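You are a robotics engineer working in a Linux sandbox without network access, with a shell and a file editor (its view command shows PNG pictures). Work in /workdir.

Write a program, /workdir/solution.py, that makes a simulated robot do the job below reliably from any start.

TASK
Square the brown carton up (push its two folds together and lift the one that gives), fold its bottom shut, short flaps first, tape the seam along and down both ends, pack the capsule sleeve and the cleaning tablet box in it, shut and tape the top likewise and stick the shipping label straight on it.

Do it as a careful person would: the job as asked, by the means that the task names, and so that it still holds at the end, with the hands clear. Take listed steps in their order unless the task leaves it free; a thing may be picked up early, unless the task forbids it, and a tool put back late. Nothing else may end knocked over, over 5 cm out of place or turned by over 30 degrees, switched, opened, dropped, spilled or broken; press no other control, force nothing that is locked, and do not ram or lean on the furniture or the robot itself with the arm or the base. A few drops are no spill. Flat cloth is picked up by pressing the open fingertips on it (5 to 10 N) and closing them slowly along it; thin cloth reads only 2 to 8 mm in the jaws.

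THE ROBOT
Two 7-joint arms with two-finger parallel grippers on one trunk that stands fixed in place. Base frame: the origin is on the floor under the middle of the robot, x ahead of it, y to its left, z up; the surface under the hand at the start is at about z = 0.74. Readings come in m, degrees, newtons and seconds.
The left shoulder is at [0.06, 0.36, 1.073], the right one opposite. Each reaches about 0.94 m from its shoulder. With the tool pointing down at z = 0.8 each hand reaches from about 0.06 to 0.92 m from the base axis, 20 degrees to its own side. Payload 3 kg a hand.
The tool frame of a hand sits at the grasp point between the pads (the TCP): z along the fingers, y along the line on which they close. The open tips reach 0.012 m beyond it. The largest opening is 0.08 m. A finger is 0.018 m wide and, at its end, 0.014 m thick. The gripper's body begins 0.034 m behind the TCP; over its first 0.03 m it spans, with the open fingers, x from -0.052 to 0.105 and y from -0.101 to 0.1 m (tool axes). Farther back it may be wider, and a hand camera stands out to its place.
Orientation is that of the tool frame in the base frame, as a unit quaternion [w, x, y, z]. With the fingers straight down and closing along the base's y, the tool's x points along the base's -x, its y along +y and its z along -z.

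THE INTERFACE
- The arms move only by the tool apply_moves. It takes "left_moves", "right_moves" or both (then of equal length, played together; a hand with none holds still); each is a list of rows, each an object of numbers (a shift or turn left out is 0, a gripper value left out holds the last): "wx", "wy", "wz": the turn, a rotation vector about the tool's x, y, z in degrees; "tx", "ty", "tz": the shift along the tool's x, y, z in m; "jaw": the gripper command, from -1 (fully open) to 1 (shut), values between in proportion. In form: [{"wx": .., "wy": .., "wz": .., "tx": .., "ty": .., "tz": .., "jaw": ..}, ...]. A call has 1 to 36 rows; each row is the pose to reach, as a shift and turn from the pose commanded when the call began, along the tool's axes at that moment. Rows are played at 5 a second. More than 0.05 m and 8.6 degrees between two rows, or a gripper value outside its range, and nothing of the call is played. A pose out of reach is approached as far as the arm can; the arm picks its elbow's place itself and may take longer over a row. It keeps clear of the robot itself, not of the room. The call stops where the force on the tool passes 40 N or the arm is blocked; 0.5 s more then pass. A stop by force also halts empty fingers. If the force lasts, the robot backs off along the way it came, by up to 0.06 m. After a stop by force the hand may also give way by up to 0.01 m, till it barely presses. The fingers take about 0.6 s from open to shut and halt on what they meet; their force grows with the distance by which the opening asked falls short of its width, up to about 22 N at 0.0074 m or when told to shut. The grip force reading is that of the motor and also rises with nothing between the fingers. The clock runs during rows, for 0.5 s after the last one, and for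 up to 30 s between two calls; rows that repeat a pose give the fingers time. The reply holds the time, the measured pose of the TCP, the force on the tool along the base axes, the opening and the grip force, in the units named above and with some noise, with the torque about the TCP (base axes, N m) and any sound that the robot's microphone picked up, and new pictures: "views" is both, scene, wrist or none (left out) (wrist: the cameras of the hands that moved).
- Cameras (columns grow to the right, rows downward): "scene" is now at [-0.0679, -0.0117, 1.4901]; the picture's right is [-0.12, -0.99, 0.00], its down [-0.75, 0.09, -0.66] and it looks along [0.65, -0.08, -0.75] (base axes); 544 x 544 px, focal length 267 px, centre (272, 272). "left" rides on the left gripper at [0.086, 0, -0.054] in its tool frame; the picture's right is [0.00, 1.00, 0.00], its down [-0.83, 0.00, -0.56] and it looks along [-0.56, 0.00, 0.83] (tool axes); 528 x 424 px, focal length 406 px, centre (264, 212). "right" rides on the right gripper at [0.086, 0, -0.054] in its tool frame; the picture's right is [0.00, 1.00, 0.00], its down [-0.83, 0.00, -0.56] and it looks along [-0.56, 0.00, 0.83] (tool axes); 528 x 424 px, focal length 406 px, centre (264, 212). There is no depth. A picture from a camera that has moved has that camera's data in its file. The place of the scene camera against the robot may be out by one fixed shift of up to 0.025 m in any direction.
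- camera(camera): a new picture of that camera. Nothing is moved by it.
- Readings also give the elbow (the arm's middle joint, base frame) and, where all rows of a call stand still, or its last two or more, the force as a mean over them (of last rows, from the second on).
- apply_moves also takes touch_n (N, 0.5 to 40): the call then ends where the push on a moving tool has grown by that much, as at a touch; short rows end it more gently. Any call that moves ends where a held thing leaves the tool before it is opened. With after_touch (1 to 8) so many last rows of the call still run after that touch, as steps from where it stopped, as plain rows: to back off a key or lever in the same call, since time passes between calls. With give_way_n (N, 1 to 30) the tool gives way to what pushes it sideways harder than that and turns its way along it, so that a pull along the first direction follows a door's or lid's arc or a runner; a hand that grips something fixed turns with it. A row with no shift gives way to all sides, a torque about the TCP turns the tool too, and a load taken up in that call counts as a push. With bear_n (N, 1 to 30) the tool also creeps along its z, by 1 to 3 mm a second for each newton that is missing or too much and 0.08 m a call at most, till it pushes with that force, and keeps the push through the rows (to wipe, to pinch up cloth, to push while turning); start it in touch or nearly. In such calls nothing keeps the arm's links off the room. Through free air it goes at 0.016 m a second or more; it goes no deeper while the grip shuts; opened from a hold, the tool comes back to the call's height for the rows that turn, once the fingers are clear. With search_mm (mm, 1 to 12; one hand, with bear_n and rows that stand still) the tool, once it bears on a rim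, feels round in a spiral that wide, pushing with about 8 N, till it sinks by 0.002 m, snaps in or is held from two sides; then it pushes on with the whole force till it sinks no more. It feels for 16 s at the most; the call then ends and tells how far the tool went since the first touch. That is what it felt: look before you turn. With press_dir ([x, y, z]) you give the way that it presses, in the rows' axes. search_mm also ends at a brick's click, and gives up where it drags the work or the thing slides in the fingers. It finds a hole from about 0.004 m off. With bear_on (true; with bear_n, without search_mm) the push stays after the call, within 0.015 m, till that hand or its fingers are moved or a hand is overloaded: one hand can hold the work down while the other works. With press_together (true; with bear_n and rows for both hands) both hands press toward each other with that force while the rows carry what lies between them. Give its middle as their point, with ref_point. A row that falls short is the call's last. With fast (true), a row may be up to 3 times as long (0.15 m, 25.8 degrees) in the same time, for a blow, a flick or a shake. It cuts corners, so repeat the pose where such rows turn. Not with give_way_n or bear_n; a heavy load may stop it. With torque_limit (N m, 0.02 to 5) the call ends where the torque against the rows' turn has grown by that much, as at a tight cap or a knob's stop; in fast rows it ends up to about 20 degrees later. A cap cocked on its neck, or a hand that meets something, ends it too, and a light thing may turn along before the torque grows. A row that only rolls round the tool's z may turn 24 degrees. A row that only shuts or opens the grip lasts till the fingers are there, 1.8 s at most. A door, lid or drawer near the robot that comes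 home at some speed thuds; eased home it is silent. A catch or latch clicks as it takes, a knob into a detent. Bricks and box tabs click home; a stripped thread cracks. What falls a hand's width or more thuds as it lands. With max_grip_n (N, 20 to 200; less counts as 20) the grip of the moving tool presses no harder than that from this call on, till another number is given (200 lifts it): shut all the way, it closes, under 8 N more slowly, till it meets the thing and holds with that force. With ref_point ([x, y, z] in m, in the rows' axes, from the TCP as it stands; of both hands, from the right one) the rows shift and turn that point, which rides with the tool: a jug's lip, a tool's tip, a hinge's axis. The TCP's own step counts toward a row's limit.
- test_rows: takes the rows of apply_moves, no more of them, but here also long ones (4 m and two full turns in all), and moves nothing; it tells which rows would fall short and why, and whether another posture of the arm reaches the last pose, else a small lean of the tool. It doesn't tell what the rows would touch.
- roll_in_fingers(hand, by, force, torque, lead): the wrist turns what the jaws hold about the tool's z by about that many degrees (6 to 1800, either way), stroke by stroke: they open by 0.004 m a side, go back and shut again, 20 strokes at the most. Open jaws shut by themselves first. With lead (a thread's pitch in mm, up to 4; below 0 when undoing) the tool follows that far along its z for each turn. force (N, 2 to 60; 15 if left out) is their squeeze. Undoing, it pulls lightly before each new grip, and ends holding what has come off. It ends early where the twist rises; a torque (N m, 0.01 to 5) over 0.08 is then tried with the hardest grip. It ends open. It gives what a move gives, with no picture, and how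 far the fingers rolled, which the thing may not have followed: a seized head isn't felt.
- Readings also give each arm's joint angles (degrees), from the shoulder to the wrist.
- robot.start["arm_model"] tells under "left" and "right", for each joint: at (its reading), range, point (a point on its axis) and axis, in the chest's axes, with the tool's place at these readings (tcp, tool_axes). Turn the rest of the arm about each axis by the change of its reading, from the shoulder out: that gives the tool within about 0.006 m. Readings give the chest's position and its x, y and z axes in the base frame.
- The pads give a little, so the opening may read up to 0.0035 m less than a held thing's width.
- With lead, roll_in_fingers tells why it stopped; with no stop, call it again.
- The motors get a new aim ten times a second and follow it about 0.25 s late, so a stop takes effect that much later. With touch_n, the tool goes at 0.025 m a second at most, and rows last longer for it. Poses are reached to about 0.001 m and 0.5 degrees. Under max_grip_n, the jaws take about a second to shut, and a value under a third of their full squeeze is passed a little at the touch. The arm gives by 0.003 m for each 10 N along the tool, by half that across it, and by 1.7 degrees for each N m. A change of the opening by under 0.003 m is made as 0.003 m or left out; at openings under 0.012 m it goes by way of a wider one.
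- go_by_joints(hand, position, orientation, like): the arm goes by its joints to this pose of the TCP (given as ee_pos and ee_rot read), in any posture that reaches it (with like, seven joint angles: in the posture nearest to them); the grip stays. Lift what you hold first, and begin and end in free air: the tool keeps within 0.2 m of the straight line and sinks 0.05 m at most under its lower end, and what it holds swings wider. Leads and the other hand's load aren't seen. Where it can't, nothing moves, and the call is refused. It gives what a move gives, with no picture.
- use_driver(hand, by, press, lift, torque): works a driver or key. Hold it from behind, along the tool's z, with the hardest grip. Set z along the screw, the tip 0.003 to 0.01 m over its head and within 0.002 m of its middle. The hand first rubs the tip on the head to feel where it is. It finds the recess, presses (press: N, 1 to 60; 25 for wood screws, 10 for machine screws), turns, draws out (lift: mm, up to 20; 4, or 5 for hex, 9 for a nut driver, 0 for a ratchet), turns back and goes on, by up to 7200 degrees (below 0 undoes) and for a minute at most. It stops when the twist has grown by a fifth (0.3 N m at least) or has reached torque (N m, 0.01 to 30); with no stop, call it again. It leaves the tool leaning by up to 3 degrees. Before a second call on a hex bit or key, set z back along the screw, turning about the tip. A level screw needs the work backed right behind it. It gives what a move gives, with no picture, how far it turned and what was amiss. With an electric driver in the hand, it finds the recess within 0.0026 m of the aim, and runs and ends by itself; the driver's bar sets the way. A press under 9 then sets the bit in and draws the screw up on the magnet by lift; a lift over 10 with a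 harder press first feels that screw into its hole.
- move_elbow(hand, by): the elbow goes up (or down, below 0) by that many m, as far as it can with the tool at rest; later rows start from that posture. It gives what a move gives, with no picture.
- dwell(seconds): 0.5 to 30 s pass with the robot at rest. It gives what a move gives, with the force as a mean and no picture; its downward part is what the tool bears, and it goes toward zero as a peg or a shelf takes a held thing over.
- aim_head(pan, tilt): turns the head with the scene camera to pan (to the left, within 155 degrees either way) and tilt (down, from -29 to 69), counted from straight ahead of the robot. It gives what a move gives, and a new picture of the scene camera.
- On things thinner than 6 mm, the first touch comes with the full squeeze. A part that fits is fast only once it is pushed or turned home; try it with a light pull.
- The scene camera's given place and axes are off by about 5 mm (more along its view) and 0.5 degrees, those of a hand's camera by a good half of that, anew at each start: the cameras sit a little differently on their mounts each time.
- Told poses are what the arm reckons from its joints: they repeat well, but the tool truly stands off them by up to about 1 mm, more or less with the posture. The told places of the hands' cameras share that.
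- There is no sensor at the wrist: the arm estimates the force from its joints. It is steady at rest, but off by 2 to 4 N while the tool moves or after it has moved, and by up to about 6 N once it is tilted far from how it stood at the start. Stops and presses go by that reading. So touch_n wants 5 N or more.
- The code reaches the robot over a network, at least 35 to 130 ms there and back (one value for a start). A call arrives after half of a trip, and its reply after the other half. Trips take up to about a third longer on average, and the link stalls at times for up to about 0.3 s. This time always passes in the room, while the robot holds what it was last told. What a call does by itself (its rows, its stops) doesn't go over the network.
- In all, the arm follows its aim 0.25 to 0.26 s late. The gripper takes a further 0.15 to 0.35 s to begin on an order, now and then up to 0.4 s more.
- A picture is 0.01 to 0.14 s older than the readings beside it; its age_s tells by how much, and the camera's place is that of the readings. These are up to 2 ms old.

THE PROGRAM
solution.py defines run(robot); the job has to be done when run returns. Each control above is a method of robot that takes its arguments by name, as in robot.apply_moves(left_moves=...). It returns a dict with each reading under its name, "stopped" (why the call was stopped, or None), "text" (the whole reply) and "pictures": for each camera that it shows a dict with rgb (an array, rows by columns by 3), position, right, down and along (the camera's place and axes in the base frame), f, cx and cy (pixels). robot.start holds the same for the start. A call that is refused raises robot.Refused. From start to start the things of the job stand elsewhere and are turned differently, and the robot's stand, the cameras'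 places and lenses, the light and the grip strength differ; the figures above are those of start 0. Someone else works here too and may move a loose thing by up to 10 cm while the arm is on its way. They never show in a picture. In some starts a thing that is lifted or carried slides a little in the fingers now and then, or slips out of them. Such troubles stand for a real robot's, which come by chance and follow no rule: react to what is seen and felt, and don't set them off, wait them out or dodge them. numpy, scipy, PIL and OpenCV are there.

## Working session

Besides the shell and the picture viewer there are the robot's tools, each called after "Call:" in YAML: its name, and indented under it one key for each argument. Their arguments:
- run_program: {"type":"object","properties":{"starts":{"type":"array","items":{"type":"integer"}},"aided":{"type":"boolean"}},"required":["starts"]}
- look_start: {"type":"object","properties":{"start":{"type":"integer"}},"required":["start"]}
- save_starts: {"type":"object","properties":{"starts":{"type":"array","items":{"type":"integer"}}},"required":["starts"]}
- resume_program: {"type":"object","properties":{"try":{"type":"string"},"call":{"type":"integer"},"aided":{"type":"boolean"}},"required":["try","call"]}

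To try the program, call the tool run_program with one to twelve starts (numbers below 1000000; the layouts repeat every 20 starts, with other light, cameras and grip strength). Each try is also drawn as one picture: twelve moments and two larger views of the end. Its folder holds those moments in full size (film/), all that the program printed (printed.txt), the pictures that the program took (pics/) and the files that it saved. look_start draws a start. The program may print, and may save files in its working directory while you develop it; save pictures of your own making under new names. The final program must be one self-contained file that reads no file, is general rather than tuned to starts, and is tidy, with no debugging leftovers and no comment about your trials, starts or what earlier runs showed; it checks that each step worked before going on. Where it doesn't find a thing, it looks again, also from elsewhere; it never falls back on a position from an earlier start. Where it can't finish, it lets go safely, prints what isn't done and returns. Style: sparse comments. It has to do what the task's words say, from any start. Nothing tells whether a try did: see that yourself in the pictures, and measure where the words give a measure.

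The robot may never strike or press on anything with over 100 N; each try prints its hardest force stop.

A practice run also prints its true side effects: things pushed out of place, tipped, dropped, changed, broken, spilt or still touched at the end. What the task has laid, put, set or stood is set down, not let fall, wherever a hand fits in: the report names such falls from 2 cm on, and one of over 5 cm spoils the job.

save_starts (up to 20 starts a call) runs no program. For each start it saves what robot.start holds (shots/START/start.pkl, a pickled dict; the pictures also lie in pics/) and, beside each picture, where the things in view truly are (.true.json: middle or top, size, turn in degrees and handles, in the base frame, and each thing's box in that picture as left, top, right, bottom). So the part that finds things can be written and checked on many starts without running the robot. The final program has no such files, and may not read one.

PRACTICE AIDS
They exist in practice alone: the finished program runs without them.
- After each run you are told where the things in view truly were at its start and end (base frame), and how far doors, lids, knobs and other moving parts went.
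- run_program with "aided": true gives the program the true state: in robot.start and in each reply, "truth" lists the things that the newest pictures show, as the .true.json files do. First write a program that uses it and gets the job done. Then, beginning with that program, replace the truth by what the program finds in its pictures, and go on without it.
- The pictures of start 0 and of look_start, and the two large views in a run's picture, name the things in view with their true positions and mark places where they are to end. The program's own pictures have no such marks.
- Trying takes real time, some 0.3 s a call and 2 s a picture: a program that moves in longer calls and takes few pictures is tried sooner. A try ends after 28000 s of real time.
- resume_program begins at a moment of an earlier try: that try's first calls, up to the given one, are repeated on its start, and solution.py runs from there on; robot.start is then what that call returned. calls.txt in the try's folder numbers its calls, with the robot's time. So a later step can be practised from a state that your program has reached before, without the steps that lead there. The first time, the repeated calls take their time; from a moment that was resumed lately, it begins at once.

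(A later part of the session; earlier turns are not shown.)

```bash
cd /workdir; cat dev/tour.py
```

```text
def tour(self, z):
    """practice only: lay the gun at awkward places, then fetch it"""
    global on_its_plate, rightings
    self.see_gun()
    home, plain, lifts = self.places[GUN].copy(), on_its_plate, rightings
    for x, y, yaw, roll in TOUR:
        log("PLACE", x, y, yaw, roll, "c%d" % self.robot.n)
        self.quiet = True
        try:
            if roll:
                room = self.room(LABEL, *SIZE, extra=[solid(self.shapes[CARTON], self.places[CARTON])])
                lie = V(*self.places[GUN], GUN_Z, 0, 180)
                self.right_gun(*next(w for a in (40, -40, 80, -80) for w in lifts(lie, home + V(0, 0.03, a), room, self.edge, self.bot.arms[R])))
                on_its_plate = lambda lie: plain(lie + V(0, 0, 0, 0, 0, 180))
                rightings = lambda lie, *a: lifts(lie + V(0, 0, 0, 0, 0, 180), *a)
            self.fetch_gun(V(x, y, yaw))
        except (Failed, self.robot.Refused) as e:
            log("  placing:", e)
            self.withdraw()
        on_its_plate, rightings, self.quiet = plain, lifts, False
        self.lost[GUN], t0 = home, self.robot.t
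        log("FETCH c%d" % self.robot.n)
        for attempt in range(2):
            try:
                self.recover()
                break
            except (Failed, self.robot.Refused) as e:
                log("  FAILED", e)
                self.note("trouble")
                self.withdraw()
        else:
            return
        log("  fetched in %.0f s" % (self.robot.t - t0))
    self.see_flaps(z, 85, 50)


_slide, _right, _note, _log = Job.slide_gun, Job.right_gun, Job.note, log


def slide_gun(self, h, poses):
    log("  slide", h, poses[1][0][:2], poses[-1][0][:2], "lean %.0f" % np.degrees(np.arccos(-poses[0][1][2, 2])))
    _slide(self, h, poses)


def right_gun(self, rise, carry, lay):
    log("  right by %.0f" % sum(np.degrees(Rotation.from_matrix(b[1] @ a[1].T).as_rotvec()[2]) for a, b in zip(carry, carry[1:-1])))
    _right(self, rise, carry, lay)


def log(*a, loud=False):
    if "MOVED gun" not in " ".join(map(str, a[:2])) and "as much as was asked" not in str(a) and "righting" not in str(a):
        _log(*a, loud=loud)


Job.slide_gun, Job.right_gun, Job.tape, Job.see_tape = slide_gun, right_gun, tour, lambda self, z: None
```

```bash
cd /workdir; cp final_v4.py solution.py; cat src/e_plan.py
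```

```text
HAND_POINTS = np.vstack([block((-0.022, 0.022), np.linspace(-0.1, 0.1, 7), (-0.036, -0.07, -0.11)),
                         block((0.05, 0.08, 0.108), (-0.013, 0.013), (-0.05, -0.082)),
                         block([-0.052], (-0.016, 0.016), (-0.043, -0.08)), disc(0, 0, 0.05, (-0.15, -0.22))[::3]])
CARRY = 0.12
CORNER, CELL, CELLS = V(0.15, -0.75, TABLE), 0.01, (80, 140, 32)
GRID = CORNER + CELL * np.moveaxis(np.indices(CELLS), 0, -1)
BODIES = {GUN: gun_body(), LABEL: feeder_shape(), CARTON: flat_shape(), **{name: goods_shape(name) for name in SIZE}}


def hand_points(poses, gap=0.0):
    points = np.vstack([HAND_POINTS, block((-0.009, 0.009), (-gap / 2 - 0.014, gap / 2 + 0.014), (0.012, -0.015))])
    return np.vstack([p + points @ r.T for p, r in poses])


def filled(corners, step=0.04):
    low, high = corners.min(0), corners.max(0)
    return block(*(np.linspace(a, b, int((b - a) / step) + 2) for a, b in zip(low, high)))


def solid(parts, place):
    taken = np.zeros(CELLS, bool)
    for part in parts:
        outline, foot = np.int32(16 * (placed(part, place) - CORNER)[:, 1::-1] / CELL), np.zeros(CELLS[:2], np.uint8)
        cv2.fillConvexPoly(foot, cv2.convexHull(outline), 1, shift=4)
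        taken |= (foot[..., None] > 0) & (GRID[..., 2] < part[:, 2].max() + CELL / 2)
    return taken


def traced(points):
    taken, cells = np.zeros(CELLS, bool), np.int32(np.round((points - CORNER) / CELL))
    taken[tuple(cells[np.all((cells >= 0) & (cells < CELLS), axis=1)].T)] = True
    return taken


class Room:
    """Tells how far points keep from the cells that are taken."""

    def __init__(self, *taken):
        taken = np.any(taken, axis=0)
        self.distance = CELL * (ndimage.distance_transform_edt(~taken) - ndimage.distance_transform_edt(taken))

    def clearance(self, points):
        return ndimage.map_coordinates(self.distance, ((points - CORNER) / CELL).T, order=1, mode="nearest").min()


def clutter(views, places):
    """The cells taken by things that are not part of the job. These are taken to rise backward from their foot."""
    ground, bare, covered = GRID[:, :, 0], np.zeros(CELLS[:2], bool), np.zeros(CELLS[:2], bool)
    for view in views:
        known = np.any([view.draw(BODIES[name], place) for name, place in places.items()], axis=0)
        in_sight = (cv2.dilate(np.uint8(known), np.ones((15, 15))) == 0) & view.over_table
        bare |= view.sample(view.table * view.over_table, ground) > 0.5
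        covered |= view.sample(in_sight, ground) > 0.99
    covered = ndimage.binary_closing(ndimage.binary_opening(covered & ~bare, np.ones((2, 2))), np.ones((1, 19))) & ~bare
    height = np.zeros(CELLS[:2])
    for i in range(1, CELLS[0]):
        height[i] = covered[i] * np.clip(height[i - 1] + 1.9 * CELL, 0.025, 0.27)
    return covered[..., None] & (GRID[..., 2] - TABLE <= height[..., None])


def lying_place(bench):
    return V(bench[0] + 0.025, bench[1], 0)


def flip_sweep(flip):
    """The points that the hands and the carton take up in a quarter turn, for several shares of it."""
    before, after = flip[:2]
    body = filled(block((-0.121, 0.121), (-HALF[1], HALF[1]), (-0.07, 0.07)), 0.07)
    if before != LYING:
        body = body[body[:, 0] > -0.07] @ rot(Y, 90).T
    elif after == UPRIGHT:
        body = body[body[:, 0] < 0.07]
    sweep = {}
    for k in (0, 0.3, 0.7, 1):
        poses = [flip_pose(h, flip, k, 0.01 * (0 < k < 1), out) for h in HANDS for out in ([0] if 0 < k < 1 else (0, 0.022))]
        height = TABLE + (before - TABLE) * np.cos(k * np.pi / 2) + (after - TABLE) * np.sin(k * np.pi / 2)
        sweep[k] = np.vstack([hand_points(poses), body @ rot(Y, 90 * k).T + height * Z])
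    return sweep


GUN_POINTS = np.vstack([filled(part, 0.03) for part in BODIES[GUN][::2]] + [BODIES[GUN][1]])
FLAT_POINTS = filled(block((-0.121, 0.121), (-0.17, 0.17), [TABLE + 0.005]))
SQUARING_SWEEP = np.vstack([hand_points([square_pose(h, a, -0.012 * (a < 5)) for a in (2, 20, 45, 70, 105)], 0.046 * (h == R)) for h in HANDS])
FLIP_SWEEPS = [flip_sweep(flip) for flip in FLIPS]
BENCH_SWEEPS = [
    FLIP_SWEEPS[0][1],
    hand_points([short_pose(UPRIGHT, h, a, 0.015 * (a == 0)) for h in HANDS for a in (0, 60, 100, 139)], 0.08),
    hand_points([long_pose(UPRIGHT, h, a) for h in HANDS for a in (-80, -10, 30, 92)], 0.06),
    hand_points([spread_pose(UPRIGHT, h, a) for h in HANDS for a in (60, 115)], 0.06),
    hand_points([hold_pose(UPRIGHT, y, 0) for y in (-0.053, 0.04)] + [gun_pose(UPRIGHT, 0.138, -0.045)]),
    filled(block((-0.03, 0.03), (0.1, 0.18), (UPRIGHT - 0.01, UPRIGHT + 0.05)))]
OPEN_CARTON = [block((-0.14, 0.14), (-HALF[1], HALF[1]), (TABLE, UPRIGHT + 0.09)),
               block((-HALF[0], HALF[0]), (-0.11, 0.11), (TABLE, UPRIGHT + 0.12))]


def turning_sweeps(number, start, end):
    return [placed(points, part_way(start, end, k)) for k, points in FLIP_SWEEPS[number].items()]


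def bench_sweeps(bench):
    lying = lying_place(bench)
    return [*(placed(points, bench) for points in BENCH_SWEEPS), *turning_sweeps(1, bench, lying), *turning_sweeps(2, lying, bench)]


def opening_sweeps(start, flat, bench):
    slide = [placed(FLAT_POINTS, part_way(start, flat, k)) for k in (0.5, 0.75, 1)] * bool(np.any(start != flat))
    return [placed(SQUARING_SWEEP, flat), *turning_sweeps(0, flat, bench)[:-1], *slide]


def lack(room, points, wanted=0.025):
    return max(0.0, wanted - room.clearance(points))


def crowding(room, sweeps):
    return 40 * sum(lack(room, points) ** 2 for points in sweeps)


def stretch(carton):
    """How far the carton stands beyond the line up to which the right arm gets behind its left end with ease."""
    return max(0, carton[0] - 0.43 + 0.7 * (carton[1] + 0.085))


def choose_bench(fixed, goods, edge):
    """Where the carton stands to be shut."""
    def cost(bench):
        x, y, yaw = bench
        sweeps = bench_sweeps(bench)
        return (crowding(fixed, sweeps) + 0.1 * lack(goods, np.vstack(sweeps)) + 0.6 * stretch(bench) + 0.3 * max(0, 0.43 - x)
                + max(0, edge + 0.095 - x) + 0.0004 * abs(yaw + 2) + 0.02 * abs(y + 0.1))

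    benches = block(np.arange(0.42, 0.47, 0.005), np.arange(-0.17, -0.045, 0.01), (-8, -5, -2, 1, 4))
    return min((bench for bench in benches if stretch(bench) < 0.02), key=cost)


def choose_flat(fixed, goods, edge, start, bench):
    """Where the flat carton is squared up: where it lies, if there is room and the elbows allow it."""
    def cost(flat):
        x, y, yaw = flat
        sweeps = opening_sweeps(start, flat, bench)
        folded = max(0, 0.405 + 0.0045 * abs(yaw - 2 + 40 * min(0, y)) - x)
        overhang = max(0, edge + 0.085 + 0.0017 * abs(yaw) - x)
        moved = 0.003 * np.any(flat != start) + 0.02 * np.linalg.norm((flat - start) * (1, 1, 0.002))
        return (crowding(fixed, sweeps) + 0.1 * lack(goods, np.vstack(sweeps), 0.015) + 2 * folded + 2 * overhang
                + 0.3 * max(0, y - 0.04) + 0.01 * max(0, abs(yaw) - 20) + max(0, x - 0.51) + moved)

    rough = sorted([start, *block(np.arange(0.4, 0.505, 0.015), np.arange(-0.18, 0.07, 0.015), range(-15, 21, 5))], key=cost)
    return max((climb(lambda flat: -cost(flat), flat, (0.007, 0.007, 2), 2) for flat in rough[:8]), key=lambda result: result[1])[0]


def grasp_points(name, lean=28, roll=0):
    pose = grasp_pose(name, lean, roll)
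    return hand_points([pose, shifted(pose, 0.05 * Z)], SIZE[name][1] + 0.022)


Way = collections.namedtuple("Way", "cramped hand end lean roll onward goal")


def grasps(name, place, room, leans=(28,)):
    """The ways to take a thing, the roomiest first. `end` is its place as seen from the end that is held."""
    ways = []
    for h, end, lean, roll in itertools.product(HANDS, (place, place + V(0, 0, 180)), leans, (0, 14, -14)):
        cramped = 2 * lack(room, placed(grasp_points(name, lean, roll), end), 0.02) + 0.02 * max(0, SIDE[h] * (MIDDLE - end[1]))
        ways.append(Way(cramped + 0.0005 * abs(roll) + 0.00005 * abs(lean), h, end, lean, roll, [], None))
    return sorted(ways, key=lambda way: way.cramped)


def bearing(h, place):
    """How far a thing is from a shoulder, and by how much it is turned from pointing at it."""
    dx, dy = 0.06 - place[0], 0.36 * SIDE[h] - place[1]
    return np.hypot(dx, dy), wrap(place[2] - np.degrees(np.arctan2(dy, dx)))


def carried(h, a, b, k):
    """The place of a thing on its way from a to b, turning the way round that the wrist can go."""
    place = part_way(a, b, k)
    place[2] += part_way(bearing(h, a)[1], bearing(h, b)[1], k) - bearing(h, place)[1]
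    return place


def packings(name, start, room, carton):
    for way in grasps(name, start, room):
        goals = {heading: carton + V(0, 0, 90 * heading) for heading in (-1, 1)}
        for heading, goal in sorted(goals.items(), key=lambda item: abs(bearing(way.hand, item[1])[1])):
            over = [levelled(on(carried(way.hand, way.end, goal, k), grasp_pose(name))) for k in (0, 0.5)]
            inside = [on(carton, pack_pose(1 if name == SLEEVE else -1, heading, z)) for z in (1.03, 0.87, 0.817)]
            yield way._replace(onward=over + inside)


def parkings(name, start, now, later, swept, edge):
    """Ways to set a thing down clear of the carton's path, where it can be taken again."""
    body, hand, upright = filled(BODIES[name][0], 0.03), grasp_points(name), grasp_points(name, 0)
    ways, takes = [], grasps(name, start, now, (0, 14, -14, 28))
    for h in HANDS:
        spots = []
        for place in block(np.arange(0.28, 0.72, 0.02), MIDDLE + SIDE[h] * np.arange(-0.1, 0.51, 0.02), range(-180, 180, 30)):
            (reach, turn), points = bearing(h, place), placed(body, place)
            to_wrist = reach + 0.17 * np.cos(np.radians(turn))
            if reach > 0.28 and to_wrist < 0.73 and abs(turn) < 95 and points[:, 0].min() > edge + 0.015 and now.clearance(points) > 0.01:
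                cramped = 2 * lack(swept, points, 0.03) + lack(now, points) + lack(later, placed(hand, place), 0.03)
                spots.append((cramped + lack(now, placed(upright, place), 0.02) + 0.03 * max(0, reach - 0.55), place))
        for (cost, place), way in itertools.product(sorted(spots, key=lambda spot: spot[0])[:100], takes):
            if way.hand == h:
                effort = np.linalg.norm(wrap(place - way.end) * (0.005, 0.005, 3e-5))
                ways.append(way._replace(cramped=way.cramped + cost + effort, goal=place))
    for way in sorted(ways, key=lambda way: way.cramped):
        places, load = [carried(way.hand, way.end, way.goal, k) for k in steps(0, 1, 0.125)], np.vstack([grasp_points(name, way.lean), body])
        if min(now.clearance(placed(load + CARRY * Z, place)) for place in places) > 0.015 and now.clearance(placed(load, way.goal)) > 0.008:
            *over, pose = [on(place, grasp_pose(name, way.lean)) for place in (*places[1::2], way.goal)]
            yield way._replace(onward=[*(shifted(p, CARRY * Z) for p in over), pose, levelled(pose)])


def taking_poses(name, way):
    return on(way.end, grasp_pose(name, way.lean, way.roll)), shifted(on(way.end, grasp_pose(name, way.lean)), CARRY * Z)


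def first_in_reach(name, ways, arms):
    tried = collections.Counter()
    for way in ways:
        kind, arm = (way.hand, way.end[2], way.lean, way.roll), arms[way.hand]
        pose, lifted = taking_poses(name, way)
        if not tried[kind] and arm.posture([levelled(pose), pose, lifted])[1] < 4:
            tried[kind] = 99
        tried[kind] += 1
        if tried[kind] < 4 and arm.posture([levelled(pose), pose, lifted, *way.onward])[1] > 4:
            return way


def out_of_bounds(point, edge):
    return max(0, abs(bearing(R, point)[0] - 0.52) - 0.18) + max(0, edge + 0.08 - point[0])


def hanging_route(start, end, over, room, edge):
    """The places through which the gun is carried while it hangs by its tail, at a slant. Also tells whether it has room."""
    body = np.vstack([(GUN_POINTS - GUN_TAIL) @ (rot(Z, over) @ rot(Y, pitch) @ rot(X, over)).T for pitch in (66, 90)]) + HANGING_Z * Z

    def route(v):
        return np.array([start + (*v[:2], 0), v[2:5], v[5:], end])

    def sweeps(places):
        return [placed(body, place) for a, b in zip(places, places[1:]) for place in np.linspace(a, b, 12)]

    def cost(v):
        places = route(v)
        return (crowding(room, sweeps(places)) + sum(out_of_bounds(place, edge) for place in places) + 0.05 * np.hypot(*v[:2])
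                + 0.01 * np.linalg.norm(np.diff(places[:, :2], axis=0), axis=1).sum())

    yaws = itertools.combinations_with_replacement((start[2], end[2]), 2)
    guesses = [(0, 0, 0.6, start[1], first, 0.6, end[1], second) for first, second in yaws]
    places = route(max((climb(lambda v: -cost(v), v, (0.03, 0.03, *(0.03, 0.03, 20) * 2), 2) for v in guesses), key=lambda result: result[1])[0])
    return places, room.clearance(np.vstack(sweeps(places))) > 0


def rightings(lie, place, room, edge, arm):
    """Ways to raise the fallen gun by its tail till it hangs, carry it to its place and lay it down on its plate."""
    yaw, pitch, over = lie[2], lie[4], 180 * (abs(wrap(lie[5])) > 90)
    nose, spin = fallen(GUN_TAIL, lie) - on((0, 0, yaw), tail_pose(pitch, 0))[0], wrap(place[2] - yaw - over)
    rises = {(turn, lean): [shifted(on((0, 0, yaw), tail_pose(part_way(pitch, 90, k), turn, lean * (1 - k))), nose) for k in np.linspace(0, 1, 8)]
             for turn, lean in ((0, 0), (0, 20), (0, -10), (180, 0), (180, -20), (180, 10))}
    grips = sorted((grip for grip, rise in rises.items() if room.clearance(hand_points(rise[:1])) > 0 and arm.posture(rise)[1] > 0),
                   key=lambda grip: lack(room, hand_points(rises[grip], 0.056)))
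    goals = [V(x, *place[1:]) for x in (place[0], 0.44, 0.47) if x >= max(place[0], 0.41)] if grips else []
    for by, goal in itertools.product((spin, spin - np.copysign(360, spin)), goals):
        end = V(*placed(GUN_NOSE, goal)[:2], yaw + over + by)
        route, free = hanging_route(V(*nose[:2], yaw + over), V(*on(end, tail_pose(70, 0))[0][:2], end[2]), over, room, edge)
        for turn, lean in grips * int(free):
            rise = [shifted(pose, k * (V(*route[0, :2], 0.02) - nose)) for k, pose in zip(np.linspace(0, 1, 8), rises[turn, lean])]
            lay = [on(end, tail_pose(a, turn - over, -a / 2)) for a in range(70, -1, -10)]
            carry = [on(spot, (HANGING_Z * Z, down(turn - over))) for a, b in zip(route, route[1:]) for spot in np.linspace(a, b, 4)]
            carry.append(raised(lay[0], HANGING_Z))
            if arm.posture([levelled(rise[0]), *rise, *carry, *lay])[1] > 3:
                yield rise, carry, lay


def on_its_plate(lie):
    return np.all(abs(wrap(lie[4:])) < (8, 20))


def slidings(lie, goal, room, arms):
    """Hands and strokes that push the gun by its hub to the goal, with room for both."""
    start, end = (V(*fallen(GUN_HUB, (*place, *lie[3:]))[:2], place[2]) for place in (lie[:3], lie[:3] + wrap(goal - lie[:3])))
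    body, places = fallen(GUN_POINTS, (0, 0, 0, *lie[3:])) - fallen(GUN_HUB, (0, 0, 0, *lie[3:])) * (1, 1, 0), np.linspace(start, end, 9)
    free = [room.clearance(placed(body, place)) for place in places]
    if min(free) > min(free[0], free[-1], 0.008) - 0.005:
        for lean, h, turn in itertools.product((0, 15, -15), (R, L), (90, -90, 0, 180, 45, -45, 135, -135)):
            poses = [on(start, hub_pose(turn, lean, 0.06)), *(on(place, hub_pose(turn, lean, -0.006)) for place in places)]
            wrist_can = all(0.3 < bearing(h, at - 0.2 * r[:, 2])[0] < 0.8 for at, r in poses)
            if wrist_can and room.clearance(hand_points(poses, 0.07)) > 0.003 and arms[h].posture([levelled(poses[0]), *poses])[1] > 1:
                yield h, poses


def stations(lie, place, room, edge):
    """Ways that the gun might lie after a slide, the most promising first."""
    hands = [hand_points([tail_pose(0, turn)], 0.056) + GUN_NOSE * (1, 1, 0) for turn in (0, 180)]

    def cost(station):
        hub, tail = fallen(GUN_HUB, station), fallen(GUN_TAIL, station)
        cramped = 3 * lack(room, fallen(GUN_POINTS, station)) + 2 * min(lack(room, placed(hand, station), 0.01) for hand in hands)
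        effort = 0.2 * np.linalg.norm(hub - fallen(GUN_HUB, lie)) + 0.0003 * abs(station[2] - lie[2])
        return cramped + effort + out_of_bounds(hub, edge) + out_of_bounds(tail, edge - 0.1) + 0.1 * np.linalg.norm(hub - placed(GUN_HUB, place))

    moves = block(*[np.linspace(-0.24, 0.24, 9)] * 2, range(-120, 121, 40), [0], [0], [0])
    return sorted((lie + move for move in moves if move.any() and room.clearance(fallen(GUN_POINTS, lie + move)) > 0.005), key=cost)


def tippings(lie, room):
    """Strokes that tilt a gun by its roll till it comes off its edge, and their cost: onto its plate is best."""
    up, place = np.sign(wrap(lie[5])), V(*fallen(GUN_HUB, lie)[:2], lie[2])
    for side, camera in itertools.product((-1, 1), (-X, X)):
        at, tool = fallen(GUN_HUB + 0.036 * up * Y, lie), rot(Z, lie[2]) @ rot(Y, lie[4]) @ rot(X, 90 * up) @ frame(-up * Y, camera)
        pivot, turns = placed(V(0, 0.025 * side, TABLE), place), [rot(axes(place)[1][:, 0], -side * a) for a in (0, 14, 28, 42)]
        poses = [(pivot + turn @ (at - pivot), turn @ tool) for turn in turns]
        above, away = (shifted(pose, -0.06 * pose[1][:, 2]) for pose in poses[::3])
        body = fallen(GUN_POINTS, (-GUN_HUB[0], 0.07 * side, 0, GUN_Z, 0, 180 * (side != up)))
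        yield lack(room, placed(body, place)) + 0.008 * (side != up) + 0.001 * camera[0], [above, *poses, away]


def choose_peeling(label, carton, room, arms, blocked):
    """The hand that takes the label, its swing and its pitch."""
    def rating(way):
        h, swing, pitch = way
        peel = peel_poses(h, swing, label, pitch)
        margin = min(arms[h].posture(poses)[1] for poses in ([levelled(peel[0]), *peel], lay_poses(h, swing, carton)))
        by_other_arm = swing == 0 and bearing(OTHER[h], peel[0][0] - 0.25 * peel[0][1][:, 2])[0] < 0.25
        cramped = lack(room, hand_points(peel[1:3] + peel[-3:-2], 0.045), 0.02)
        return min(margin, 15) - 0.1 * swing - 15 * by_other_arm - 1500 * cramped - 50 * (way in blocked)

    return max(((h, *angles) for h in (R, L) for angles in ((0, 45), (25, 58))), key=rating)
```

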